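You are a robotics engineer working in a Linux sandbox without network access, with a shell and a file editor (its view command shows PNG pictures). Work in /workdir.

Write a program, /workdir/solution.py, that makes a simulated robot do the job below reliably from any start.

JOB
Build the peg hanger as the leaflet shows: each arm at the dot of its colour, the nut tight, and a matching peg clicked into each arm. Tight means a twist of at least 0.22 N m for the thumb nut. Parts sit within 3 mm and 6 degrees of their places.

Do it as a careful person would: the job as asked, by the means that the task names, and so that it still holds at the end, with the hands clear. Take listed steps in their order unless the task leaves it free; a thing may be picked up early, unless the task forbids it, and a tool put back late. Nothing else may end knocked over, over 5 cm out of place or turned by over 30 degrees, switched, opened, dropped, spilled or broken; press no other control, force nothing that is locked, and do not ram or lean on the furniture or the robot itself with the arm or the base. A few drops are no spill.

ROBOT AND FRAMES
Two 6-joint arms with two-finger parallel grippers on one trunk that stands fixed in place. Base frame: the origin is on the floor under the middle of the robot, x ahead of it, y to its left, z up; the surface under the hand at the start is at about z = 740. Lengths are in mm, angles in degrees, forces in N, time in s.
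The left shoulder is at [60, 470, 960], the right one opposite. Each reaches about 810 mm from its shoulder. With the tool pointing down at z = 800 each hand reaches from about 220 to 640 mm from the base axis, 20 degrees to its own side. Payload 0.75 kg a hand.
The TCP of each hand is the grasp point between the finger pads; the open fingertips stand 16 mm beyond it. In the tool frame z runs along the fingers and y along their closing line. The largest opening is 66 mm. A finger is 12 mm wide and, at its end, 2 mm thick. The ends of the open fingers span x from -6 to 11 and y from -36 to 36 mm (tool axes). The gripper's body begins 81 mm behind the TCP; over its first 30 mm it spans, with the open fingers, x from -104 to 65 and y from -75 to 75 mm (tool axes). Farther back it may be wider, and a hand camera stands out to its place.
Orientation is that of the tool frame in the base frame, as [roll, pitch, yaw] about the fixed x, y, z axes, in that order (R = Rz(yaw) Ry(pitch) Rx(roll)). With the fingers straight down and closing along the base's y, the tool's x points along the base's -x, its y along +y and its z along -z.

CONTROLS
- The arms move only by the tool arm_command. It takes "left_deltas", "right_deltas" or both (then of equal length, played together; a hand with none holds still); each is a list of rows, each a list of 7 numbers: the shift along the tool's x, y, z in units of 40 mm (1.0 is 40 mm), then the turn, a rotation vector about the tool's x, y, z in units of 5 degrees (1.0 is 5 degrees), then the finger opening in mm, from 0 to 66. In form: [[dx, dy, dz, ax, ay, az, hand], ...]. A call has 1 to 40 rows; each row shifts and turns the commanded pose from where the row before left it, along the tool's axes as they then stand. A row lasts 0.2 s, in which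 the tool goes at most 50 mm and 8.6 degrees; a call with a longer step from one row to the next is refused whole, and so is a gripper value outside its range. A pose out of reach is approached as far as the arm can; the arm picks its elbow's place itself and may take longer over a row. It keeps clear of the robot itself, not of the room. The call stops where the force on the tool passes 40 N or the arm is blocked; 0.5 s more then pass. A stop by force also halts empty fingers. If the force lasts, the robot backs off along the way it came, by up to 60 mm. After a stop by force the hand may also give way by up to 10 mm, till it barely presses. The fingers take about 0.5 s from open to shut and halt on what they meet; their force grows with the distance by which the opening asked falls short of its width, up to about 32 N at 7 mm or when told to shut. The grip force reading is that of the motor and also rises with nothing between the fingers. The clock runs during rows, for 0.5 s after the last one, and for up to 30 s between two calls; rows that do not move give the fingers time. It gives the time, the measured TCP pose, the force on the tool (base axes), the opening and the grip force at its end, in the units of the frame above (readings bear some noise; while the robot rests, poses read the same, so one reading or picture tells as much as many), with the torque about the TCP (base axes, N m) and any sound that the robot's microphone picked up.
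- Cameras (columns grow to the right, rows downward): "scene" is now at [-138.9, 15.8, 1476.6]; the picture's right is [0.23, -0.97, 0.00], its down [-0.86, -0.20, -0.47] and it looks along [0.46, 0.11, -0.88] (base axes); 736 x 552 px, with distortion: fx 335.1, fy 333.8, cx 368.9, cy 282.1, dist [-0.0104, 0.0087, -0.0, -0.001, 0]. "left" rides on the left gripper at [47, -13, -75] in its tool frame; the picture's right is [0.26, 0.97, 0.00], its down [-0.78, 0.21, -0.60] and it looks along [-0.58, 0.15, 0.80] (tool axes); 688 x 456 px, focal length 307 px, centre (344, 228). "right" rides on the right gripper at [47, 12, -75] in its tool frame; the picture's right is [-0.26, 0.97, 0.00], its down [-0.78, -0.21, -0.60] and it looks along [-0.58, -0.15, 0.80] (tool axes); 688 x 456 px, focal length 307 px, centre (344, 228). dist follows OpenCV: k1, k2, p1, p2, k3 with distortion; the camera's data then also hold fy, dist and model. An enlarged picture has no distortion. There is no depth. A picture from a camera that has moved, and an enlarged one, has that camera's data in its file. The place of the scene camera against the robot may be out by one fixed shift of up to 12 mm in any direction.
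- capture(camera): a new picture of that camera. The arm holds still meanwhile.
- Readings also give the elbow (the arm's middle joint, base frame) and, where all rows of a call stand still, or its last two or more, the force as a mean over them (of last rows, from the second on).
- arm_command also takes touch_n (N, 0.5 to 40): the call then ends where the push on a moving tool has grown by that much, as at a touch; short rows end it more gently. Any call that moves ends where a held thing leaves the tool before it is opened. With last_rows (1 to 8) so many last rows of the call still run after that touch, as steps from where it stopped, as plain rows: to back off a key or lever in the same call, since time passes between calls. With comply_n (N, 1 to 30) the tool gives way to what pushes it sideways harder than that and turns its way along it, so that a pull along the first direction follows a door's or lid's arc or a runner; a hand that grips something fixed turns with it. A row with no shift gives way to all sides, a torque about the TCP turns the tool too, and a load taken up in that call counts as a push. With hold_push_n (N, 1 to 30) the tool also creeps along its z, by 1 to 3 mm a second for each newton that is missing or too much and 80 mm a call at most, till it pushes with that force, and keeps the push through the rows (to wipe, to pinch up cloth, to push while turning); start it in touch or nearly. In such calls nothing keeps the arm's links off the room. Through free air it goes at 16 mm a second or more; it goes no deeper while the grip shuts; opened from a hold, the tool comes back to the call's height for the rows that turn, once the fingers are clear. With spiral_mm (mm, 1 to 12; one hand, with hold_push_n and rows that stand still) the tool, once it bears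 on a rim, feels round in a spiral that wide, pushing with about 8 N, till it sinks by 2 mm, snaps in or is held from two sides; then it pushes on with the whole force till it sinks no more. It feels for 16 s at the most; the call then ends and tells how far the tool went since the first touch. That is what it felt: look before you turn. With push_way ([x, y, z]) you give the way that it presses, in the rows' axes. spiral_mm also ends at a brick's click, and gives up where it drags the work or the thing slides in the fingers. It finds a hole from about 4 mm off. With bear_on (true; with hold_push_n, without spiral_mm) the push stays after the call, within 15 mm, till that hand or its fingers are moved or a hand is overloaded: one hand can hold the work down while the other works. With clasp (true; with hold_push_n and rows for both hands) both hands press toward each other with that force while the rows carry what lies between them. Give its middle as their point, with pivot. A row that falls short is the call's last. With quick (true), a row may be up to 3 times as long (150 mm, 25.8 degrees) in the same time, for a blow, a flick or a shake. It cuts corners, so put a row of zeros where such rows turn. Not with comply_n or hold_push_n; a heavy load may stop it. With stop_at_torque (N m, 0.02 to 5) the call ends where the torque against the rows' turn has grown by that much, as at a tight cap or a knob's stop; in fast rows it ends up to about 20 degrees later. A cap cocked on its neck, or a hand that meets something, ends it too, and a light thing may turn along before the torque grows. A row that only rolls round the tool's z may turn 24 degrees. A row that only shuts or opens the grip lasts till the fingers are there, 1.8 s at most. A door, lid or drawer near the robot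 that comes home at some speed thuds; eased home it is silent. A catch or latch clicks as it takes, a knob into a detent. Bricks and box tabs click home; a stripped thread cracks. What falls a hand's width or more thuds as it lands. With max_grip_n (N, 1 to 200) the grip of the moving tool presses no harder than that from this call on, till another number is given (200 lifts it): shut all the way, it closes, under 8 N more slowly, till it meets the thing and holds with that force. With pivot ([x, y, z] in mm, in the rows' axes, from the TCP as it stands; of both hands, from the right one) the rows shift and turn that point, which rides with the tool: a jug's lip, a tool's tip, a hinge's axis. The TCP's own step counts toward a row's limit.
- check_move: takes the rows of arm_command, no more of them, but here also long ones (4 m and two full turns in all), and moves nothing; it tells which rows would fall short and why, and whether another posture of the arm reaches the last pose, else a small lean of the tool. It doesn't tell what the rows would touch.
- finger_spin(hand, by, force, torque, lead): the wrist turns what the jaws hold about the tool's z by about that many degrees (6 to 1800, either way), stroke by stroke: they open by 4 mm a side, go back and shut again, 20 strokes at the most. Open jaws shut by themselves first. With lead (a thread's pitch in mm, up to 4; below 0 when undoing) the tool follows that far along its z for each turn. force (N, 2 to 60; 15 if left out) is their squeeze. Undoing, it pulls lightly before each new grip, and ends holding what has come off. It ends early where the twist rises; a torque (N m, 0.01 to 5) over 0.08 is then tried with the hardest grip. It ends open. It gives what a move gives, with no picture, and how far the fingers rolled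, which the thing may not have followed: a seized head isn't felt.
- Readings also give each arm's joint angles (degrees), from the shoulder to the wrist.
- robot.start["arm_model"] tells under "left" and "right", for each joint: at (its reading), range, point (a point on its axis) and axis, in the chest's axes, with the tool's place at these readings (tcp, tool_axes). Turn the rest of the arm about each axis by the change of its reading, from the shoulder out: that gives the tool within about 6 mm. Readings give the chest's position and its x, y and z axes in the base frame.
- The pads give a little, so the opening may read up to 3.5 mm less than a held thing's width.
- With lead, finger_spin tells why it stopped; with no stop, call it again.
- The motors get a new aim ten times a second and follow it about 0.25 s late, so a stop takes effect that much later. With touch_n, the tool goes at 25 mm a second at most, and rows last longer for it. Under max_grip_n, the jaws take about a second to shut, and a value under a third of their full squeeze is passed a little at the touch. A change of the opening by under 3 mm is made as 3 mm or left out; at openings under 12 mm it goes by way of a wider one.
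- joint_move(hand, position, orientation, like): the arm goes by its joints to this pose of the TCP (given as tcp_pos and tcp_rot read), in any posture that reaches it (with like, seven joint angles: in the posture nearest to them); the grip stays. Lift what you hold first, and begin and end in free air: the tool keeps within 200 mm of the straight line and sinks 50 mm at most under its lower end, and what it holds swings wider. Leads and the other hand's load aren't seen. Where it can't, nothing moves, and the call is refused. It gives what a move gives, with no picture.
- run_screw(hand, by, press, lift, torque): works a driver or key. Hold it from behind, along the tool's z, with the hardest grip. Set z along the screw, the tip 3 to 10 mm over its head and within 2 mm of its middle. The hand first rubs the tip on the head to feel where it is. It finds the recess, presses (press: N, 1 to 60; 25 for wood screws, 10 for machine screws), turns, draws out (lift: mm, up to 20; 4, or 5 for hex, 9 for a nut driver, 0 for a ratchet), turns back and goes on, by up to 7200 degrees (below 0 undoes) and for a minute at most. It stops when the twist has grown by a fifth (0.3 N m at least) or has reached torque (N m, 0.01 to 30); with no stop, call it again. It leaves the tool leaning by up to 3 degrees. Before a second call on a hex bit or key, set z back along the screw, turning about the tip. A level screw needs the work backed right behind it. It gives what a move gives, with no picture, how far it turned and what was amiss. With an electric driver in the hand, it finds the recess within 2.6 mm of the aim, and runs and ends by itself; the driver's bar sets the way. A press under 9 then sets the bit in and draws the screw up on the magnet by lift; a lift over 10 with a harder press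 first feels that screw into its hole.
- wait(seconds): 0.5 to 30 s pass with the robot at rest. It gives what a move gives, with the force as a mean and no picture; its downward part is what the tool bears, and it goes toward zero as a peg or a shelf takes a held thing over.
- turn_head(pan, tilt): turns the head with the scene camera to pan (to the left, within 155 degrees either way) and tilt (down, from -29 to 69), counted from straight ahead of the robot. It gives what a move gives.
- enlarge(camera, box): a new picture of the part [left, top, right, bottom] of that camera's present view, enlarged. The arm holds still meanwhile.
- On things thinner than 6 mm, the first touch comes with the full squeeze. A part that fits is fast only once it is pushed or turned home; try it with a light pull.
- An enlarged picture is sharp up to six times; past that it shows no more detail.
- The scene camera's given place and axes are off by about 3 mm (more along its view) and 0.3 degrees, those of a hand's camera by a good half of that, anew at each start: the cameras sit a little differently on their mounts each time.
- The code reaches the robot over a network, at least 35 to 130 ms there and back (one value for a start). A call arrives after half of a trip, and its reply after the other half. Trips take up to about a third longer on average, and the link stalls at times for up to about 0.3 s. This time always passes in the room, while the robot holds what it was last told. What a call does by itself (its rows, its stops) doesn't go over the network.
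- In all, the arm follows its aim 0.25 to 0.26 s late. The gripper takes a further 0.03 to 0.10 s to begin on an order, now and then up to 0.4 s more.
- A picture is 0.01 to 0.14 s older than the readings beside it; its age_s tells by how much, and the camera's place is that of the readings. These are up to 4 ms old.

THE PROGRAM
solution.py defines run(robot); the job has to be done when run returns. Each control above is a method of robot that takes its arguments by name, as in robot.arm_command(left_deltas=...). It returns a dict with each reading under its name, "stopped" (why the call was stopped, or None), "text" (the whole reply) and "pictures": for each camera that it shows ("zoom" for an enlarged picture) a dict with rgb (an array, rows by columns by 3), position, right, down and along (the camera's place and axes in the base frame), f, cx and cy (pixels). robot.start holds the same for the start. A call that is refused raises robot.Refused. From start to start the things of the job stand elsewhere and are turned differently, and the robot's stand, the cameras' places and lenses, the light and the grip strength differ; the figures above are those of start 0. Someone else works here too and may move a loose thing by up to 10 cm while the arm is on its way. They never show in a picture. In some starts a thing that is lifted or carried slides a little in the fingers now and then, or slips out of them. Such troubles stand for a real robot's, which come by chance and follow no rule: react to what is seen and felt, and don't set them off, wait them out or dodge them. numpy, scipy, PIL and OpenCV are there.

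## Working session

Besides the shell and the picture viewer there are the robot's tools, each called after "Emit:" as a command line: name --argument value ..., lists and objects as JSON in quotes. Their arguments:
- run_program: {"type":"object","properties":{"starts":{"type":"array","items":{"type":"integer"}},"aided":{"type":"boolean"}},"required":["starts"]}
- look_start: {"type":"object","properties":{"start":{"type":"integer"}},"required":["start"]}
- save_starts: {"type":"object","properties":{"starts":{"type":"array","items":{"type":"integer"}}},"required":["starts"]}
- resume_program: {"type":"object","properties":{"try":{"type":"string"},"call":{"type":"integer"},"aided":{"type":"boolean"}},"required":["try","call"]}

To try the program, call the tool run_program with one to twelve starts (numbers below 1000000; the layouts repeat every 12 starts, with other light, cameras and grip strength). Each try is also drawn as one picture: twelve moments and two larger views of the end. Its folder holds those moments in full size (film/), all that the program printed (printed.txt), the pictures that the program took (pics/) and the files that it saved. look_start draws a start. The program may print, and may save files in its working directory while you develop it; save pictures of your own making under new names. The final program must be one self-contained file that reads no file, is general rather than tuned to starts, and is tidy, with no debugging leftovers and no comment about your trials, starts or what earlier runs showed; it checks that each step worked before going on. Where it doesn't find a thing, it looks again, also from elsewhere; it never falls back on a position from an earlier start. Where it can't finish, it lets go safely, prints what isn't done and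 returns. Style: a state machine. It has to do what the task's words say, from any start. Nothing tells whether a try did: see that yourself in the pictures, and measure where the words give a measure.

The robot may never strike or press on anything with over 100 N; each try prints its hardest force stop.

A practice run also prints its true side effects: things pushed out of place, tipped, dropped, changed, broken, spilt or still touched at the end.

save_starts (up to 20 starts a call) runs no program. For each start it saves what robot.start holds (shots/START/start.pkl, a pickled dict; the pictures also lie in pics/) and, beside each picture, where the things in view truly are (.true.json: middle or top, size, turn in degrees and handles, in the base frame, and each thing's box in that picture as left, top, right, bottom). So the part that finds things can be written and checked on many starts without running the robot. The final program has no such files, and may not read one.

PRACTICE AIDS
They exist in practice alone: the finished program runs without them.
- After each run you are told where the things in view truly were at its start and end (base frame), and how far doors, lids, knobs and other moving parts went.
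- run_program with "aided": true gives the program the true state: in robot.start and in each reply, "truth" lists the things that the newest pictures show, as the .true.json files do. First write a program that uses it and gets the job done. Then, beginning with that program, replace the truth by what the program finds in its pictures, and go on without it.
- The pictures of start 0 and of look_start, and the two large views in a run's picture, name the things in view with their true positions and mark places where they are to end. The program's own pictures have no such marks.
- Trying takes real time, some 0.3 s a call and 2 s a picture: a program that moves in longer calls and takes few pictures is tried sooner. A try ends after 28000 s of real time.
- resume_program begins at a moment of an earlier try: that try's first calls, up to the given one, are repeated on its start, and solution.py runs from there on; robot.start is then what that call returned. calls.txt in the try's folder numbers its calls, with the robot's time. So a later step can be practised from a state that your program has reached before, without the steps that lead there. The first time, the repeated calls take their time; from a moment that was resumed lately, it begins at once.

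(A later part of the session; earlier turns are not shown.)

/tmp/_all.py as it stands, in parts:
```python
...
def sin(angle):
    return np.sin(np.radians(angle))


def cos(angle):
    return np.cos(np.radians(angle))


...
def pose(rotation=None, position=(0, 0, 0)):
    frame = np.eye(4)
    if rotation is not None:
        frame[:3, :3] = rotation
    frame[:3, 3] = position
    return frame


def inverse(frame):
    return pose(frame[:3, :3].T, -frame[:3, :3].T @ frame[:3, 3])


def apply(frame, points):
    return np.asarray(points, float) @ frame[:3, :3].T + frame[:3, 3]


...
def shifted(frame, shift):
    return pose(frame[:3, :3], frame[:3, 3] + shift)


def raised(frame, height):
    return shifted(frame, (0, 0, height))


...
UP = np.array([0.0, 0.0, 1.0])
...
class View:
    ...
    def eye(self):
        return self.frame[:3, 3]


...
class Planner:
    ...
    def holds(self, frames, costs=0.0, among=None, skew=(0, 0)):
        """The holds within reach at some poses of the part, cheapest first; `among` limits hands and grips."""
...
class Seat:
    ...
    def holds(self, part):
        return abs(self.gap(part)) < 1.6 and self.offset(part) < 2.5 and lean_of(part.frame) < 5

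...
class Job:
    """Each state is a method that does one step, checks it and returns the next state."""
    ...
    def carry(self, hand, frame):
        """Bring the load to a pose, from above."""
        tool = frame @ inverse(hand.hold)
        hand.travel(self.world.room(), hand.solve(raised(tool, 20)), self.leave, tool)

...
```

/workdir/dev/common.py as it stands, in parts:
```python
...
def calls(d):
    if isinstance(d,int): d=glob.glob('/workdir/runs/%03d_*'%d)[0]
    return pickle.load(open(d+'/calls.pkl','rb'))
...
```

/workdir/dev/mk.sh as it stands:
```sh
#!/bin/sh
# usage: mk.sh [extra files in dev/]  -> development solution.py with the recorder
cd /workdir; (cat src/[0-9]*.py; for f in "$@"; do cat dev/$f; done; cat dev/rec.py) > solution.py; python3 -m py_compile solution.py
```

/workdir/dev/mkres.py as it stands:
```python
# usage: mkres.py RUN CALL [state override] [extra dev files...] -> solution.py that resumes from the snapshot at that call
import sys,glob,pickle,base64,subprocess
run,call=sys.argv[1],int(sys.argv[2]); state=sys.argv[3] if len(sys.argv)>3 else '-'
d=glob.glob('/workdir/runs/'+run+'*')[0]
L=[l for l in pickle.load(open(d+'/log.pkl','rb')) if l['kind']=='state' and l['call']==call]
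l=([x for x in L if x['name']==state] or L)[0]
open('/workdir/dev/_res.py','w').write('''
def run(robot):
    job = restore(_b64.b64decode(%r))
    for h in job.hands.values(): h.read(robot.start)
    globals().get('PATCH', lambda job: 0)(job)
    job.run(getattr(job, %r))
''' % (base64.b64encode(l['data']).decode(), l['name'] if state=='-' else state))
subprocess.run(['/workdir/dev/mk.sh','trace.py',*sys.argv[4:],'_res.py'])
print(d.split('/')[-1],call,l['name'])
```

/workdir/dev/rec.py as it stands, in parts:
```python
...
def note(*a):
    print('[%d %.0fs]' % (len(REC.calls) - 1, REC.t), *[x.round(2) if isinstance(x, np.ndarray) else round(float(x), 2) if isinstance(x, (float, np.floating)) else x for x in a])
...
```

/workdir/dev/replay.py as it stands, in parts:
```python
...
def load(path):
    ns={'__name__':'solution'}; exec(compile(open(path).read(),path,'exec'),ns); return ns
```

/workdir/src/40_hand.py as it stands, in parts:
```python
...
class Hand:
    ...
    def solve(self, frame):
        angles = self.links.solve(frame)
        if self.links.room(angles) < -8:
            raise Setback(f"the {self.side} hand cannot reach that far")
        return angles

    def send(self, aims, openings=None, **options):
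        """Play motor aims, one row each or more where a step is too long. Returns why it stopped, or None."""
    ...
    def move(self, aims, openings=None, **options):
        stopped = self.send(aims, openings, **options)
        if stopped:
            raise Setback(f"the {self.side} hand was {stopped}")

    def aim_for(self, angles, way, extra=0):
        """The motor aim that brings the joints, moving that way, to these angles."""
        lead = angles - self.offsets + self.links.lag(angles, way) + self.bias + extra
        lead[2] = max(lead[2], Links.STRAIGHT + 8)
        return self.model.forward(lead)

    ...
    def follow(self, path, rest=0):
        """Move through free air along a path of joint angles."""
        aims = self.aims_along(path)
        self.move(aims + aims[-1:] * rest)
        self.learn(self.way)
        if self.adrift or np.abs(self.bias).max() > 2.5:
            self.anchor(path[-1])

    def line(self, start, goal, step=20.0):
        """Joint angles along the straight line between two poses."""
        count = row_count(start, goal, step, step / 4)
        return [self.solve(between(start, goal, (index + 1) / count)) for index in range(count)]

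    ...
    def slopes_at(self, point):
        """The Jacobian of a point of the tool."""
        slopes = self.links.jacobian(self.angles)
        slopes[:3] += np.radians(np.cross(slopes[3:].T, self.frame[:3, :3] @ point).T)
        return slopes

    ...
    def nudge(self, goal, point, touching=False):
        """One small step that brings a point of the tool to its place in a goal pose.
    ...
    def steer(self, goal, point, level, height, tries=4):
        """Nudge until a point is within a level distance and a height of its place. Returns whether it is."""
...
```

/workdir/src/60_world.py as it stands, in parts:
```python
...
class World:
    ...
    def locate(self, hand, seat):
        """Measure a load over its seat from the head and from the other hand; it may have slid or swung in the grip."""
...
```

```bash
cd /workdir; cat runs/015_start3/printed.txt | cut -c1-200 | head -120; cat runs/016_start3/printed.txt | cut -c1-200 | grep -v fit | head -70
```

```text
[0 0s] == calibrate
[5 6s]    fit s hub 40 0.97 111 [-2.61  0.19  2.74  0.17 -0.01  0.01]
[6 10s]    follow 10 [-2.19  0.35  0.88  0.12 -0.12  0.02] bias [-0.26  0.35 -0.36  0.36 -0.01 -0.39]
[7 10s]    fit l hub 40 0.98 112 [ 2.97 -2.58 -3.56  1.28 -0.77 -1.23]
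[8 12s]    follow 5 [-0.31  0.99  1.29 -0.27  0.17 -0.19] bias [ 0.16  0.45 -0.55 -0.36  0.45  0.28]
[9 12s]    fit l hub 40 0.99 114 [-1.6   0.74  1.28 -0.64 -0.12 -0.4 ]
[10 15s]    follow 9 [-0.69  1.15 -2.06  0.24  0.28 -0.1 ] bias [ 0.07 -0.03 -0.2  -0.38 -0.04  0.43]
[11 15s]    fit l hub 40 0.98 112 [-0.5   0.33  0.56 -0.02 -0.01 -0.06]
[12 18s]    follow 13 [-0.93  0.87 -0.38  0.22 -0.09 -0.04] bias [-0.07  0.   -0.32  0.32  0.   -0.14]
[13 18s]    fit l hub 40 0.99 113 [ 0.16 -0.1   0.11 -0.11 -0.27  0.03]
[14 22s]    follow 10 [-0.48  0.78  0.64  0.15 -0.19 -0.13] bias [-0.01  0.24 -0.26  0.19  0.04  0.1 ]
[15 22s]    fit l hub 40 0.99 113 [ 0.04  0.2   0.07  0.01 -0.25  0.05]
[16 25s]    follow 11 [-0.24  0.42 -5.21  0.36  0.62  0.09] bias [-0.18 -0.44 -0.27  0.36  0.5  -0.04]
[17 25s]    fit l hub 40 0.96 111 [ 1.28 -3.24 -1.16  0.61 -0.21  0.17]
[18 28s]    follow 9 [-2.34  0.61 -2.36 -0.2   0.27  0.07] bias [-0.27 -0.07 -0.27  0.07  0.   -0.25]
[19 28s]    fit r hub 40 0.98 112 [ 2.89  2.2  -3.18 -1.64  0.48  1.63]
[20 31s]    follow 7 [-1.3  -0.72 -1.08 -0.41 -0.13 -0.07] bias [-0.17  0.19 -0.39  0.53  0.38 -0.36]
[21 31s]    fit r hub 40 1.0 114 [ 0.26  0.25 -0.06  0.22 -0.06  0.26]
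[22 34s]    follow 10 [-1.31 -0.46 -2.67 -0.26  0.03 -0.07] bias [-0.15 -0.07 -0.36  0.29  0.35 -0.26]
[23 34s]    fit r hub 40 1.0 114 [ 0.09 -0.14  0.1   0.15 -0.05  0.03]
[24 38s]    follow 13 [-0.77  0.17 -1.2  -0.07  0.02  0.15] bias [-0.06  0.    0.    0.13  0.   -0.06]
[25 38s]    fit r hub 40 1.0 112 [ 0.16 -0.11 -0.13  0.2  -0.01  0.18]
[26 41s]    follow 10 [-1.48 -0.61 -0.35  0.13  0.17  0.37] bias [ 0.06  0.32 -0.57 -0.16  0.52  0.23]
[27 41s]    fit r hub 40 0.98 114 [-0.2   0.02  0.01  0.13 -0.01  0.14]
[28 45s]    follow 15 [ 0.14 -2.5  -2.64 -0.27  0.51 -0.11] bias [ 0.31 -0.36  0.12  0.52 -0.09 -0.17]
[29 45s]    fit r hub 40 1.0 114 [ 0.37  0.98 -0.7  -0.09 -0.02 -0.04]
[29 45s] == survey
[31 45s] == choose
[31 45s] == take green arm 0 L(53,7 az-87 t0 b122) L(53,7 az-80 t0 b92) R(38,7 az100 t40 b63) R(38,7 az0 t40 b37)
[32 54s]    follow 17 [-0.7   0.53  0.17  0.01  0.17 -0.03] bias [ 0.    0.08 -0.08 -0.03 -0.13  0.08]
[33 54s]    fit l green 128 1.0 171 [ 0.76  0.28  1.77 -0.66  0.55 -0.23]
[34 56s]    follow 4 [-0.67  1.26  0.49  0.13  0.19 -0.22] bias [ 0.    0.15  0.   -0.01 -0.27  0.35]
[35 56s]    nudge [ 0.71 -0.36  0.55 -0.29 -0.27 -0.1 ] dq [ 0.05  1.12  0.08 -0.12 -1.82  0.3 ] way [ 1  1  1 -1 -1  1] bias [ 0.04  0.29  0.    0.03 -0.01  0.44] Fz 3.8
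[36 57s]    nudge [-0.45  0.29 -0.53 -0.15 -0.15  0.48] dq [ 0.07  0.93  0.14 -0.07 -0.88  0.73] way [ 1  1  1 -1 -1  1] bias [ 0.02  0.25  0.    0.06  0.2  -0.09] Fz 4.5
[37 58s]    fingers 0 8.8 [-0.12  0.22 -0.5   0.    0.   -0.1 ]
[37 58s] == set_down
[38 63s]    follow 20 [ 0.39  1.69  0.14 -0.19 -0.05  0.05] bias [ 0.05  0.27 -0.49  0.    0.4   0.06]
[39 64s]    follow 3 [ 0.13  0.58  1.35 -0.2   0.03  0.08] bias [ 0.07  0.31 -0.25 -0.09  0.09  0.13]
[40 65s]    nudge! [ 1.16 -1.85  3.48 -0.56 -0.2   0.12] dq [ 0.06  0.79 -0.26  0.   -0.96  0.09] way [ 1  1 -1 -1 -1  1] bias [ 0.07  0.31 -0.25 -0.09  0.09  0.13] Fz 8.2
[41 66s]    fingers 22.0 22.0 [-0.24  0.65 -2.94  0.32  0.06  0.01]
[42 70s]    follow 14 [-1.44 -0.53 -3.73  0.42  0.46 -0.13] bias [-0.27 -0.11 -0.31  0.47  0.33 -0.12]
[42 70s] == take green arm 0 R(38,7 az100 t40 b63) R(38,7 az0 t40 b37)
[43 74s]    follow 15 [ 0.02 -2.92 -2.27 -0.21  0.03 -0.03] bias [ 0.    0.11 -0.05 -0.31  0.18  0.53]
[44 74s]    fit r green 128 0.77 138 [-0.33  0.16  0.18 -0.28  0.06 -0.18]
[45 75s]    follow 4 [-0.07 -1.88  1.01 -0.03 -0.25  0.27] bias [ 0.    0.4  -0.58 -0.09  0.06  0.56]
[46 76s]    nudge [ 1.03  0.34  1.   -0.09 -0.23 -0.04] dq [ 0.08  1.1  -0.93  0.03 -0.31  0.23] way [ 1  1 -1  1 -1 -1] bias [ 0.    0.45 -0.38  0.45  0.07  0.12] Fz 4.5
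[47 76s]    nudge [ 0.14  1.56  0.23  0.27  0.11 -0.25] dq [ 0.04  0.7  -0.13  1.57 -0.37 -1.21] way [ 1  1 -1  1 -1 -1] bias [-0.02  0.31 -0.25 -0.28  0.26  0.52] Fz 3.9
[48 77s]    nudge [ 1.59 -0.28 -0.61  0.07 -0.02  0.16] dq [-0.26  0.06 -0.04 -0.3   0.38 -0.31] way [-1  1 -1 -1  1 -1] bias [ 0.07  0.25 -0.21 -0.19  0.42  0.66] Fz 3.6
[49 78s]    nudge [-1.72 -0.74 -1.24 -0.34  0.88  0.02] dq [ 0.14  0.02 -0.02 -0.3   0.58  1.08] way [ 1  1 -1 -1  1  1] bias [ 0.01  0.25 -0.34 -0.16  0.23  0.07] Fz 3.1
[50 79s]    nudge [-0.72 -1.73 -2.06 -0.64  0.22  0.48] dq [-0.01  0.01 -0.05 -0.88 -0.06  0.02] way [-1  1 -1 -1 -1 -1] bias [-0.04  0.25 -0.5   0.54  0.17 -0.31] Fz 4.9
[51 80s]    fingers 0 8.8 [ 0.92  0.11  0.14  0.15 -0.39  0.38]
[51 80s] == insert
[52 85s]    follow 21 [-1.8   0.16  1.71  0.3   0.28  0.23] bias [ 0.    0.65 -0.82 -0.46  0.35  0.2 ]
[54 85s]    fit s hub 40 1.0 99 [-0.09  0.01 -0.   -0.   -0.   -0.11]
[55 85s]    fit l hub 40 0.97 101 [ 0.35 -0.83 -0.48  0.13  0.02 -0.02]
[55 85s]    fit r green 128 0.66 57 [ 0.89 -0.84 -0.82  0.13  0.15 -0.28]
[55 85s]    fit s+l green 128 0.83 145 [-0.86 -0.75 -0.85  0.52  0.   -0.15]
[55 85s]    located tip [-1.71 -1.52 30.18] turn [ 0.94  0.43 -0.09]
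[56 87s]    follow 2 [-1.   -1.18  1.29  0.37  0.32 -0.28] bias [ 0.1   0.53 -0.64 -0.4   0.1  -0.18]
[57 88s]    nudge [ 0.4   0.7   0.03 -0.19 -0.04  0.18] dq [ 0.15  1.03 -1.03 -0.53  0.04 -0.29] way [ 1  1 -1 -1 -1  1] bias [ 0.05  0.21 -0.03 -0.42 -0.2   0.19] Fz 1.4
[58 88s]    nudge [ 0.39  0.61  0.15 -0.22 -0.1  -0.01] dq [ 0.04  0.04 -0.08 -0.14  0.15  0.22] way [ 1  1 -1 -1  1  1] bias [ 0.03  0.18  0.05 -0.33 -0.08  0.21] Fz 1.6
[60 88s]    fit s hub 40 0.99 82 [-0.02 -0.    0.   -0.01 -0.01  0.03]
[61 88s]    fit l hub 40 0.85 89 [ 0.4  -0.87 -0.58  0.15  0.07  0.02]
[61 88s]    fit r green 128 0.62 53 [ 1.14  0.22  0.99 -0.17  0.15  0.42]
[61 88s]    fit s+l green 128 0.8 134 [-0.63 -1.18  0.39  0.8  -0.28 -0.17]
[61 88s]    located tip [ 0.92 -0.34 19.55] turn [ 0.41 -0.22  0.21]
[62 90s]    nudge [-0.28  0.38  0.95  0.29 -0.18  0.04] dq [ 0.17  0.32 -0.03 -0.25  0.06  0.47] way [ 1  1 -1 -1  1  1] bias [-0.    0.47 -0.41 -0.19  0.28 -0.11] Fz 2.0
[63 91s]    nudge [-0.15 -0.54 -0.99  0.01  0.17  0.07] dq [-0.1   0.32 -0.38  0.33  0.32 -0.49] way [-1  1 -1  1  1 -1] bias [ 0.07  0.46 -0.5  -0.41  0.32  0.08] Fz 0.1
[64 92s]    nudge [-0.24 -0.21  0.71 -0.13  0.15 -0.13] dq [ 0.08  0.13 -0.58  0.    0.62 -0.09] way [ 1  1 -1 -1  1  1] bias [ 0.06  0.36 -0.11 -0.57 -0.17  0.28] Fz 0.8
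[65 92s]    nudge! [ 2.38  2.74  4.28  0.48 -0.56  0.1 ] dq [ 0.01  0.42 -0.41 -0.44 -0.88  0.49] way [ 1  1 -1 -1 -1  1] bias [ 0.06  0.36 -0.11 -0.57 -0.17  0.28] Fz 2.8
[66 93s]    nudge! [ 1.92  2.23  5.55  0.21 -0.46  0.08] dq [ 0.03  0.16 -0.01 -0.09  0.14 -0.  ] way [ 1  1 -1  1  1 -1] bias [ 0.06  0.36 -0.11 -0.57 -0.17  0.28] Fz 4.6
[67 94s]    exert 5 0 None [-1.89 -7.04 -5.36 -0.36  1.7  -2.15] [ 8.9 15.8  0.8] [ 0.35 -0.34  0.04] 
[69 94s]    fit s hub 40 1.0 70 [ 0.14 -1.01  0.    0.01 -0.01 -1.94]
[70 94s]    fit l hub 40 0.86 83 [-0.01 -1.28 -0.09  0.25 -0.02 -0.04]
[70 94s]    fit r green 128 0.18 10 [ 2.6   0.63 15.32  0.27  9.38  0.69]
[70 94s]    fit s+l green 128 0.26 40 [-3.17  0.37 -5.17  1.47 -2.31  0.24]
[70 94s]    fit r green 128 0.49 28 [ 0.57  1.36 -3.99  0.22 -3.98  0.33]
[70 94s]    fit s+l green 128 0.74 109 [-1.9  -0.75 -3.    0.93 -1.64 -0.68]
[70 94s]    fit r green 128 0.43 28 [-1.02  0.85 -3.19  0.03 -1.03 -0.21]
[70 94s]    fit s+l green 128 0.48 68 [-2.48 -1.25  3.28  0.83  1.18 -0.  ]
[70 94s]    fit r green 128 0.27 17 [ 0.48  0.86 -0.36  2.06  0.44  0.57]
[70 94s]    fit s+l green 128 0.76 114 [-5.16 -0.94 -0.16 -0.02 -0.3  -0.5 ]
[70 94s]    located tip [ 9.07 -3.26  6.8 ] turn [ 0.69  1.38 -0.35]
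Setback: the green arm sits too askew in the right hand
[70 94s] == recover
real time 166
[1 85s]    follow 21 [-1.43  0.52  1.43  0.49  0.13 -0.04] bias [ 0.    0.52 -0.69 -0.27  0.38 -0.28]
[3 85s]    located tip [-1.6   0.6  31.91] turn [ 2.02  0.37 -0.72]
[4 87s]    follow 2 [-0.96  0.08  2.45  0.18  0.36  0.15] bias [ 0.06  0.39 -0.13 -0.65 -0.14  0.55]
[5 88s]    nudge [ 0.13  1.23  0.19  0.15 -0.06 -0.04] dq [ 0.12  0.72 -0.4  -0.7  -0.26  0.78] way [ 1  1 -1 -1 -1  1] bias [-0.01  0.2   0.26 -0.64 -0.25  0.44] Fz 1.4
[5 88s]    KIN tip [ 0.13  1.23 21.19] [ 0.15 -0.06 -0.04]
[7 88s]    located tip [ 0.35  0.81 21.12] turn [ 0.79 -0.2   0.27]
[8 90s]    nudge [ 1.53  0.23  1.33  0.05 -0.24  0.06] dq [-0.13  0.03  0.08 -0.2  -0.24 -0.09] way [-1  1 -1  1  1 -1] bias [ 0.06  0.3   0.18 -0.4   0.16  0.36] Fz 1.3
[8 90s]    KIN tip [ 1.53  0.23 20.83] [ 0.05 -0.24  0.06]
[10 90s]    located tip [ 0.93 -0.15 20.17] turn [1.09 0.01 0.23]
[11 91s]    nudge [-1.26 -0.36 -1.08 -0.39  0.31 -0.35] dq [ 0.19  0.31 -0.04  0.07  0.68  0.29] way [ 1  1 -1  1  1  1] bias [-0.06  0.2   0.22 -0.32 -0.25  0.15] Fz 0.2
[11 91s]    KIN tip [-1.26 -0.36 16.92] [-0.39  0.31 -0.35]
[13 91s]    located tip [-1.02 -0.5  17.02] turn [ 0.78  0.57 -0.63]
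[14 93s]    nudge [-0.44 -0.2  -0.67 -0.38  0.29 -0.06] dq [-0.08  0.09 -0.06  0.11 -0.29 -0.37] way [-1  1 -1  1 -1 -1] bias [-0.08  0.12  0.28 -0.37 -0.4   0.31] Fz 1.3
[14 93s]    KIN tip [-0.44 -0.19 16.33] [-0.38  0.29 -0.06]
[16 93s]    located tip [ 0.05 -0.34 16.66] turn [ 0.76  0.56 -0.17]
[17 94s]    nudge! [1.57 0.25 0.68 0.16 0.14 0.06] dq [-0.21  0.02 -0.07  0.2  -0.56 -0.02] way [-1  1 -1  1 -1  1] bias [-0.08  0.12  0.28 -0.37 -0.4   0.31] Fz 1.9
[17 94s]    KIN tip [ 1.57  0.25 16.68] [0.16 0.14 0.06]
[19 94s]    located tip [ 1.79 -0.25 16.51] turn [1.37 0.23 0.3 ]
[20 95s]    nudge! [1.13 1.03 1.43 0.21 0.06 0.03] dq [ 0.09  0.03  0.02 -0.12 -0.07  0.19] way [ 1  1 -1 -1  1  1] bias [-0.08  0.12  0.28 -0.37 -0.4   0.31] Fz 0.9
[20 95s]    KIN tip [ 1.13  1.02 16.43] [0.21 0.06 0.03]
[22 95s]    located tip [ 1.39  0.66 16.51] turn [1.4  0.18 0.2 ]
[23 97s]    nudge! [ 1.08  0.99  2.12  0.19  0.03 -0.02] dq [ 0.02  0.02  0.02 -0.09  0.01  0.13] way [ 1  1 -1 -1  1  1] bias [-0.08  0.12  0.28 -0.37 -0.4   0.31] Fz 1.7
[23 97s]    KIN tip [ 1.08  0.99 16.12] [ 0.19  0.03 -0.02]
[25 97s]    located tip [ 1.5   0.66 16.2 ] turn [1.26 0.2  0.07]
[26 98s]    nudge! [ 1.05  0.97  2.3   0.15  0.02 -0.08] dq [ 0.02  0.1  -0.03 -0.09  0.01  0.13] way [ 1  1 -1 -1  1  1] bias [-0.08  0.12  0.28 -0.37 -0.4   0.31] Fz 3.0
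[26 98s]    KIN tip [ 1.05  0.97 15.3 ] [ 0.15  0.02 -0.08]
[28 98s]    located tip [ 1.73  0.86 15.46] turn [ 1.21  0.4  -0.44]
[29 100s]    nudge! [ 0.66  0.73  0.76 -0.02  0.17 -0.04] dq [ 0.01  0.25 -0.05  0.01  0.01 -0.03] way [ 1  1 -1 -1  1  1] bias [-0.08  0.12  0.28 -0.37 -0.4   0.31] Fz 2.6
[29 100s]    KIN tip [ 0.66  0.73 12.76] [-0.02  0.17 -0.04]
[31 100s]    located tip [ 0.98  0.31 12.76] turn [1.19 0.17 0.33]
[32 101s]    nudge! [ 1.41  0.59  2.14  0.09 -0.04 -0.25] dq [-0.01  0.    0.09 -0.31 -0.11  0.48] way [ 1  1 -1 -1  1  1] bias [-0.08  0.12  0.28 -0.37 -0.4   0.31] Fz 2.3
[32 101s]    KIN tip [ 1.41  0.59 12.64] [ 0.09 -0.04 -0.25]
[34 101s]    located tip [ 1.78  0.22 12.82] turn [ 1.08  0.29 -0.49]
[35 103s]    exert 2 0 None [-1.91 -0.91 -7.55  0.24  0.74 -0.36] dq [-0.09  0.33  0.57  0.44 -0.41  0.51] [10.2 10.1  4. ] [-0.14  0.05 -0.21] 
[35 103s]    KIN tip [-1.91 -0.91  5.45] [ 0.24  0.74 -0.36]
[37 103s]    located tip [0.06 0.18 5.54] turn [ 1.23  1.25 -0.97]
[38 104s]    exert 4 0 None [-1.96 -0.86 -8.47  0.64  1.07 -0.54] dq [-0.22  0.37  0.56  0.96 -0.53  0.51] [5.9 3.9 1.6] [-0.14 -0.07 -0.23] 
[38 104s]    KIN tip [-0.77  0.2   4.52] [ 0.64  1.07 -0.67]
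[40 104s]    located tip [-0.08  0.3   4.88] turn [ 1.58  1.6  -1.25]
[41 106s]    exert 6 0 None [-1.91 -1.09 -9.35  0.91  1.27 -0.72] dq [-0.32  0.38  0.65  1.24 -0.66  0.61] [6.2 1.5 3.9] [ 0.06 -0.21  0.07] 
[41 106s]    KIN tip [-0.75 -0.02  3.64] [ 0.91  1.27 -0.85]
[43 106s]    located tip [0.17 0.23 3.94] turn [ 1.9   1.89 -1.3 ]
real time 93
```

View /workdir/start0/pics/000_scene.png

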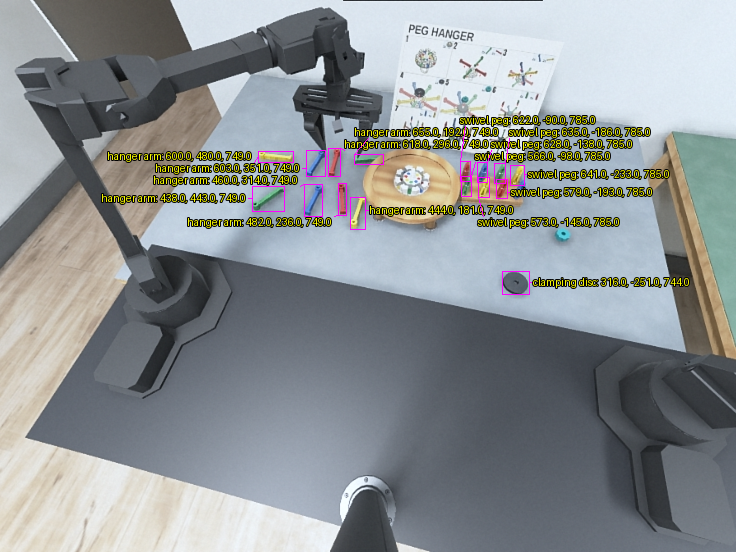

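```bash
cd /workdir; cat > dev/x3.py <<'EOF'

def exp(self):
    global VERBOSE
    hold, seat, part = self.holds[1], self.seat, self.part
    hand, goal = hold.hand, inverse(seat.frame) @ hold.frame
    goal[2, 3] = seat.entry
    self.carry(hand, raised(seat.frame @ goal, 16))
    self.world.locate(hand, seat)
    VERBOSE = 0
    def tip():
        F = inverse(seat.frame) @ part.frame
        return apply(F, part.tip) - part.tip - seat.entry * UP
    spiral = [(1 + 4.0 * k / 17) * np.array([cos(52 * k), sin(52 * k), 0]) for k in range(18)] + [np.zeros(3)]
    for method in 'ABC':
        for off in [(2.5, 0), (-2.5, 0), (0, 2.5), (0, -2.5), (2, 2), (-2, -2)]:
            mouth = lambda h: raised(seat.frame @ goal @ pose(None, (*off, 0)), h) @ inverse(hand.hold)
            hand.follow(hand.line(hand.frame, raised(hand.frame, 14 - tip()[2]), 6))
            if off == (2.5, 0): self.world.locate(hand, seat)
            hand.follow(hand.line(hand.frame, mouth(6), 4))
            hand.steer(mouth(2), hand.tip, 0.7, 1.0, 2)
            t0 = tip()
            hand.nudge(mouth(-4), hand.tip, touching=True)
            t1 = tip()
            J = hand.slopes_at(hand.tip)
            extra = np.degrees(J.T @ [0, 0, -1.0 * np.degrees(0.001), 0, 0, 0] / hand.STIFFNESS)
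            q = hand.solve(mouth(-3)); txt = ''
            if t1[2] > -2:
                if method == 'A':
                    path = [hand.solve(shifted(mouth(-3), d)) for d in spiral]
                    hand.move([hand.aim_for(b, np.clip((b - a) / 0.12, -1, 1), extra) for a, b in zip([hand.angles] + path, path)])
                elif method == 'B':
                    W = np.array([1, 0.12, 0.15, 1, 1, 0.3]); A = J[:3] * W
                    path = [q + W * (A.T @ np.linalg.solve(A @ A.T + 0.05 * np.eye(3), d)) for d in spiral]
                    soft = np.array([1, 0, 0, 1, 1, 1])
                    hand.move([hand.aim_for(b, np.where(soft, np.clip((b - a) / 0.12, -1, 1), hand.way), extra) for a, b in zip([hand.angles] + path, path)])
                else:
                    hand.send([hand.aim] * 2, hold_push_n=2, spiral_mm=4, push_way=(hand.aim[:3, :3].T @ -UP).tolist())
                    txt = hand.reply['text'].split('\n')[0][:200]; hand.adrift = True
            note(method, off, 'start', t0, 'landed', t1, 'end', tip(), hand.force, txt)
    hand.follow(hand.line(hand.frame, raised(hand.frame, 14 - tip()[2]), 6))
    self.world.locate(hand, seat)
Job.exp = exp
EOF
python3 dev/mkres.py 015_start3 51 exp x3.py
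```

```text
015_start3 51 insert
```

Emit:
resume_program --try "015_start3" --call 51

```text
start 3: the program ran to its end; ended at 261 s after 117 calls; force stops 0; side effects: ph arm2 is still touched; picture: runs/017_start3/film.png
truly, at the start (base frame, mm): hanger arm middle [583.0, 184.0, 749.0], turned -2.0 degrees; hanger arm middle [361.0, 14.0, 749.0], turned 28.0 degrees; hanger arm middle [269.0, 269.0, 749.0], turned -166.0 degrees; hanger arm middle [495.0, 293.0, 749.0], turned -5.0 degrees; hanger arm middle [459.0, 234.0, 749.0], turned 1.0 degrees; hanger arm middle [742.0, 320.0, 749.0], turned -141.0 degrees; hanger arm middle [522.0, 95.0, 749.0], turned -24.0 degrees; hanger arm middle [366.0, 127.0, 749.0], turned 8.0 degrees; clamping disc middle [371.0, -255.0, 744.0], turned 102.0 degrees; swivel peg middle [536.0, -281.0, 785.0], turned -89.0 degrees; swivel peg middle [593.0, -328.0, 785.0], turned -89.0 degrees; swivel peg middle [534.0, -185.0, 785.0], turned -89.0 degrees; swivel peg middle [591.0, -232.0, 785.0], turned -89.0 degrees; swivel peg middle [590.0, -184.0, 785.0], turned -89.0 degrees; swivel peg middle [535.0, -233.0, 785.0], turned -89.0 degrees; swivel peg middle [592.0, -280.0, 785.0], turned -89.0 degrees
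truly, at the end (base frame, mm): hanger arm middle [583.0, 184.0, 749.0], turned -2.0 degrees; hanger arm middle [361.0, 14.0, 749.0], turned 28.0 degrees; hanger arm middle [589.0, -52.0, 852.0], turned 0.0 degrees; hanger arm middle [495.0, 293.0, 749.0], turned -5.0 degrees; hanger arm middle [459.0, 234.0, 749.0], turned 1.0 degrees; hanger arm middle [742.0, 320.0, 749.0], turned -141.0 degrees; hanger arm middle [522.0, 95.0, 749.0], turned -24.0 degrees; hanger arm middle [366.0, 127.0, 749.0], turned 8.0 degrees; clamping disc middle [371.0, -255.0, 744.0], turned 102.0 degrees; swivel peg middle [536.0, -281.0, 785.0], turned -89.0 degrees; swivel peg middle [593.0, -328.0, 785.0], turned -89.0 degrees; swivel peg middle [534.0, -185.0, 785.0], turned -89.0 degrees; swivel peg middle [591.0, -232.0, 785.0], turned -89.0 degrees; swivel peg middle [590.0, -184.0, 785.0], turned -89.0 degrees; swivel peg middle [535.0, -233.0, 785.0], turned -89.0 degrees; swivel peg middle [592.0, -280.0, 785.0], turned -89.0 degrees
.35] end [ 0.4   0.29 -9.73] [-13.8 -15.4   2.2] 
[38 132s] A (-2, -2) start [-2.07 -1.15  1.65] landed [-1.77 -2.44 -1.54] end [-1.93 -1.42 -2.12] [-11.3 -10.8   1.9] 
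[40 133s]    fit s hub 40 1.0 91 [-0.77 -0.89 -0.   -0.   -0.01 -0.01]
[41 133s]    fit l hub 40 0.9 92 [ 0.21 -1.   -0.58  0.15  0.05  0.  ]
[41 133s]    fit s+l green 128 0.83 138 [-0.2  -0.84  1.92  0.74  2.73  1.17]
[41 133s]    located tip [-1.31  0.1  29.41] turn [1.33 2.7  0.76]
[45 138s] B (2.5, 0) start [ 1.06 -1.86  0.06] landed [ 0.99 -0.51 -7.25] end [ 0.99 -0.51 -7.25] [-5.4 -6.   2.8] 
[51 147s] B (-2.5, 0) start [-3.19  0.76  2.45] landed [-2.14  0.78  0.38] end [-2.95 -0.01  3.91] [ 7.9  9.5 -1. ] 
[57 156s] B (0, 2.5) start [-0.98  2.36  0.49] landed [0.91 3.29 0.21] end [ 0.78  5.34 -0.11] [2.7 3.3 7.3] 
[62 160s] B (0, -2.5) start [-1.2  -1.62  1.46] landed [ 0.83 -1.71 -2.05] end [ 0.83 -1.71 -2.05] [13.5 15.8 -2. ] 
[68 170s] B (2, 2) start [3.07 1.64 1.65] landed [ 3.23  2.43 -0.63] end [-0.42  1.57 -7.48] [-5.9 -6.4  1.1] 
[73 178s] B (-2, -2) start [-1.99 -1.94  1.94] landed [-0.74 -2.2  -0.53] end [-1.44  0.41 12.21] [2.4 4.8 0. ] 
[75 179s]    fit s hub 40 0.98 78 [-0.05  1.76  0.   -0.01 -0.01  0.04]
[76 179s]    fit l hub 40 0.84 88 [ 0.33 -0.69 -0.61  0.13  0.04 -0.  ]
[76 179s]    fit s+l green 128 0.88 144 [ 0.41 -0.15  1.27  0.62  1.5  -0.21]
[76 179s]    located tip [-2.13 -1.74 27.36] turn [ 1.54  1.31 -0.64]
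[81 188s] C (2.5, 0) start [4.4  0.28 3.17] landed [3.27 1.11 1.01] end [  2.72  -0.58 -10.45] [-0.2  0.5 -0.7] time_s: 188.2
[88 211s] C (-2.5, 0) start [-3.03 -0.73 -0.21] landed [-2.33 -1.09 -0.54] end [  2.6   -2.93 -12.21] [-5.3 -7.1  1.2] time_s: 211.4
[95 229s] C (0, 2.5) start [0.42 3.31 2.66] landed [ 1.02  3.1  -0.08] end [ 3.9  -2.85 -6.99] [-0.1 -0.3  0.2] time_s: 229.2
[101 240s] C (0, -2.5) start [-0.05 -1.94  2.83] landed [ 1.83 -0.47 -1.  ] end [  3.17  -2.09 -12.37] [ 1.9  1.9 -0.6] time_s: 240.5
[108 254s] C (2, 2) start [1.94 4.96 2.17] landed [ 3.35  1.61 -0.99] end [ 1.71 -2.65 -9.14] [ 0.2  0.8 -0.4] time_s: 253.5
[114 260s] C (-2, -2) start [-2.11 -1.86  2.73] landed [-2.64 -3.05 -2.39] end [-2.64 -3.05 -2.39] [3.4 4.3 5.7] 
[116 261s]    fit s hub 40 0.97 45 [ 0.64 -1.78  0.   -0.   -0.01 -0.88]
[117 261s]    fit l hub 40 0.81 84 [ 0.36 -0.63 -0.57  0.1   0.02  0.01]
[117 261s]    fit s+l green 128 0.78 115 [-1.14 -0.03  3.72 -0.41  5.08 -0.31]
[117 261s]    located tip [-5.65 -0.81 27.58] turn [-0.45  5.45  0.75]
real time 432
```

```bash
cd /workdir; grep -v fit runs/017_start3/printed.txt | cut -c1-200 | head -10; python3 - <<'EOF'
import pickle
C=pickle.load(open('/workdir/runs/017_start3/calls.pkl','rb'))
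for i,(n,k,r) in enumerate(C):
    if 'spiral_mm' in k: print(i, r['time_s']-C[i-1][2]['time_s'], r['stopped'], [l for l in r['text'].split('\n') if ':' not in l[:22]])
EOF
```

```text
[1 85s]    follow 21 [-3.13 -1.09 -2.09 -0.18  0.71 -0.13] bias [ 0.    0.24 -0.57 -0.49 -0.3   0.1 ]
[3 85s]    located tip [-3.43 -1.1  28.88] turn [ 1.25  0.87 -0.84]
[6 87s]    located tip [-3.33 -1.44 28.53] turn [ 2.07  0.85 -0.6 ]
[11 96s] A (2.5, 0) start [3.31 0.22 2.  ] landed [3.01 0.23 0.29] end [ -1.37  -0.71 -10.67] [-5.3 -5.2  1.2] 
[16 101s] A (-2.5, 0) start [-1.29 -0.25  3.3 ] landed [-1.22  0.1  -2.01] end [-1.22  0.1  -2.01] [14.6 14.6 -2.5] 
[21 109s] A (0, 2.5) start [-0.11  1.92  2.12] landed [ 1.16  3.24 -0.03] end [ 0.53  5.92 -0.12] [1.2 3.5 4.4] 
[26 114s] A (0, -2.5) start [ 0.59 -0.94  4.84] landed [-0.22 -1.85 -4.73] end [-0.22 -1.85 -4.73] [13.2 14.9 -2. ] 
[32 123s] A (2, 2) start [2.8  2.67 3.5 ] landed [ 2.09  2.29 -0.35] end [ 0.4   0.29 -9.73] [-13.8 -15.4   2.2] 
[38 132s] A (-2, -2) start [-2.07 -1.15  1.65] landed [-1.77 -2.44 -1.54] end [-1.93 -1.42 -2.12] [-11.3 -10.8   1.9] 
[41 133s]    located tip [-1.31  0.1  29.41] turn [1.33 2.7  0.76]
81 5.399999999999977 stopped in row 2 (right hand): it sank and bears again, or is held from two sides; the commanded pose is now the measured one ["right joints allow a turn about the tool's z of: [100.0, -240.0]", 'the right tool went since the first touch: [-0.5, -1.5, -11.5]', 'stopped in row 2 (right hand): it sank and bears again, or is held from two sides; the commanded pose is now the measured one']
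88 16.700000000000017 stopped in row 2 (right hand): it sank and bears again, or is held from two sides; the commanded pose is now the measured one ["right joints allow a turn about the tool's z of: [100.0, -240.0]", 'the right tool went since the first touch: [4.2, -2.5, -10.4]', 'stopped in row 2 (right hand): it sank and bears again, or is held from two sides; the commanded pose is now the measured one']
95 11.099999999999994 stopped in row 2 (right hand): it sank and bears again, or is held from two sides; the commanded pose is now the measured one ["right joints allow a turn about the tool's z of: [100.0, -240.0]", 'the right tool went since the first touch: [1.2, -6.3, -4.9]', 'stopped in row 2 (right hand): it sank and bears again, or is held from two sides; the commanded pose is now the measured one']
101 5.599999999999994 stopped in row 2 (right hand): it sank and bears again, or is held from two sides; the commanded pose is now the measured one ["right joints allow a turn about the tool's z of: [100.0, -240.0]", 'the right tool went since the first touch: [-0.8, -1.4, -6.9]', 'stopped in row 2 (right hand): it sank and bears again, or is held from two sides; the commanded pose is now the measured one']
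108 6.099999999999994 stopped in row 2 (right hand): it sank and bears again, or is held from two sides; the commanded pose is now the measured one ["right joints allow a turn about the tool's z of: [100.0, -240.0]", 'the right tool went since the first touch: [-1.2, -3.9, -7.5]', 'stopped in row 2 (right hand): it sank and bears again, or is held from two sides; the commanded pose is now the measured one']
```

```bash
cd /workdir; cat dev/a4.py; cat dev/common.py | head -40; python3 - <<'EOF'
import pickle
C=pickle.load(open('/workdir/runs/017_start3/calls.pkl','rb'))
print(C[81][2]['text']); print(C[81][2].keys())
EOF
```

```text
# usage: a4.py RUN side first last : aim-minus-reading and felt joint torques per call
from common import *
d=glob.glob('/workdir/runs/'+sys.argv[1]+'*')[0]; C=calls(d); side=sys.argv[2]; a,b=map(int,sys.argv[3:5])
class R: start=unpack(C[0][2])
H=Hand(R,side); aim=None; prev=None; paim=None
for i,(n,k,rep) in enumerate(C):
    if isinstance(rep,str) or i==0: continue
    if n=='joint_move' and k['hand']==side: aim=pose(Rotation.from_euler('xyz',k['orientation'],degrees=True).as_matrix(),k['position'])
    elif n=='arm_command' and side+'_deltas' in k:
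        for r in k[side+'_deltas']: aim=aim@untwist(np.r_[np.array(r[:3])*40,np.array(r[3:6])*5])
    else: continue
    H.read(rep); q=H.model.solve(aim)
    if a<=i<=b:
        m=np.repeat([np.degrees(.001),1],3); felt=H.slopes_at(np.zeros(3)).T@(m*np.r_[H.force,H.moment])
        print(i,'daim',q-paim,'dq',H.reading-prev,'gap',q-H.reading,'felt',felt,'F',H.force)
    prev=H.reading; paim=q
print(H.reading)
import glob, pickle, os, sys, json
_src = ''.join(open(f).read() for f in sorted(glob.glob('/workdir/src/[0-9]*.py')))
open('/tmp/_all.py','w').write(_src)
exec(compile(_src, '/tmp/_all.py', 'exec'))
np.set_printoptions(precision=2, suppress=True, linewidth=170)
def runlog(n):
    d = glob.glob('/workdir/runs/%03d_*'%n)[0] if isinstance(n,int) else n
    return d, pickle.load(open(d+'/log.pkl','rb'))
def getview(n, name):
    d, L = runlog(n)
    l = [l for l in L if l['kind']=='pic' and l['name']==name][0]
    v = View(dict(l['pic'], rgb=cv2.imread(f'{d}/{name}.png')[:,:,::-1].copy())); v.log = l
    return v
def overlay(view, items, blockers=(), s=1, edges=False):
    im = cv2.resize(view.rgb.astype(np.uint8)[:,:,::-1].copy(), None, fx=s, fy=s, interpolation=cv2.INTER_CUBIC)
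    for shape, frame in items:
        if edges or (not shape.colour and not shape.marks):
            E = np.vstack([so.edges for so in shape.solids]); eye = apply(inverse(frame), view.eye)
            sight = unit(eye-E[:,0]); ok = ~shape.hides(eye, E[:,0]+0.3*unit(E[:,2]+E[:,3]))
            ok &= (apply(frame,E[:,0])-view.eye)@view.frame[:3,2]>5
            for p in view.pixels(apply(frame,E[ok,0])):
                if np.abs(p).max()<5000: cv2.circle(im, tuple(int(x) for x in ((p+.5)*s-.5)*16), 12, (0,0,255), -1, cv2.LINE_AA, 4)
        for pts, px, n, _l, c in visible_outlines(view, shape, frame, blockers):
            for p in px: cv2.circle(im, tuple(int(x) for x in ((p+.5)*s-.5)*16), 14, (255,0,255), -1, cv2.LINE_AA, 4)
    return im
def sheet(ims, cols, out='/workdir/m1.png', sc=1):
    h=max(i.shape[0] for i in ims); w=max(i.shape[1] for i in ims)
    W=np.zeros((h*((len(ims)+cols-1)//cols), w*cols,3),np.uint8)
    for k,i in enumerate(ims): W[(k//cols)*h:(k//cols)*h+i.shape[0],(k%cols)*w:(k%cols)*w+i.shape[1]]=i
    cv2.imwrite(out, cv2.resize(W,None,fx=sc,fy=sc,interpolation=cv2.INTER_AREA))
from scipy.optimize import least_squares
from scipy.spatial import cKDTree
def calibrate(make, p, keys, obs, rounds=3, reach=5, prior=None):
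    """obs: list of [view, frame, blockers]; frames are refined in place"""
    for it in range(rounds):
        sh=make(p); data=[]
        for v,F,bl in obs:
            pts=[]
            for _,px,n,_l,c in visible_outlines(v,sh,F,bl):
                o,ok=find_edges(v,px,n,c,reach); pts.append(np.c_[(px+n*o[:,None]),n*4][ok])
time_s: 188.2
left_tcp_pos: [390.4, 397.2, 1016.5]
left_tcp_rot: [178.2, 52.2, 121.7]
left_ft_force: [-0.4, 1.0, -0.1]
left_mean force: [0.27, 0.18, -0.12]
left_moment: [0.02, 0.03, 0.0]
left_grip_width: 22.0
left_finger_force: 0.1
left_joint angles: [-13.5, -15.6, 0.0, 130.4, 59.2, 59.4, -100.6]
left_elbow: [37.0, 465.1, 1265.1]
right_tcp_pos: [578.0, -53.9, 840.2]
right_tcp_rot: [-172.2, 43.4, -175.4]
right_ft_force: [-0.2, 0.5, -0.7]
right_mean force: [-3.74, -4.14, 4.95]
right_moment: [0.19, -0.01, 0.13]
right_grip_width: 8.8
right_finger_force: 30.9
right_joint angles: [48.7, 58.6, 0.0, 47.3, -44.3, 54.8, 67.3]
right_elbow: [250.1, -253.9, 1065.8]
right joints allow a turn about the tool's z of: [100.0, -240.0]
the right tool went since the first touch: [-0.5, -1.5, -11.5]
chest position: [-0.0, -0.2, 960.0]
chest axes: [[1.0, 0.0, 0.0], [0.0, 1.0, 0.0], [0.0, 0.0, 1.0]]
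head pan, tilt: [0.0, 48.0]
stopped in row 2 (right hand): it sank and bears again, or is held from two sides; the commanded pose is now the measured one
dict_keys(['stopped', 'text', 'time_s', 'left_tcp_pos', 'left_tcp_rot', 'left_ft_force', 'left_mean force', 'left_moment', 'left_grip_width', 'left_finger_force', 'left_joint angles', 'left_elbow', 'right_tcp_pos', 'right_tcp_rot', 'right_ft_force', 'right_mean force', 'right_moment', 'right_grip_width', 'right_finger_force', 'right_joint angles', 'right_elbow', "right joints allow a turn about the tool's z of", 'the right tool went since the first touch', 'chest position', 'chest axes', 'head pan, tilt', 'stopped in row 2 (right hand)', 'pictures'])
```

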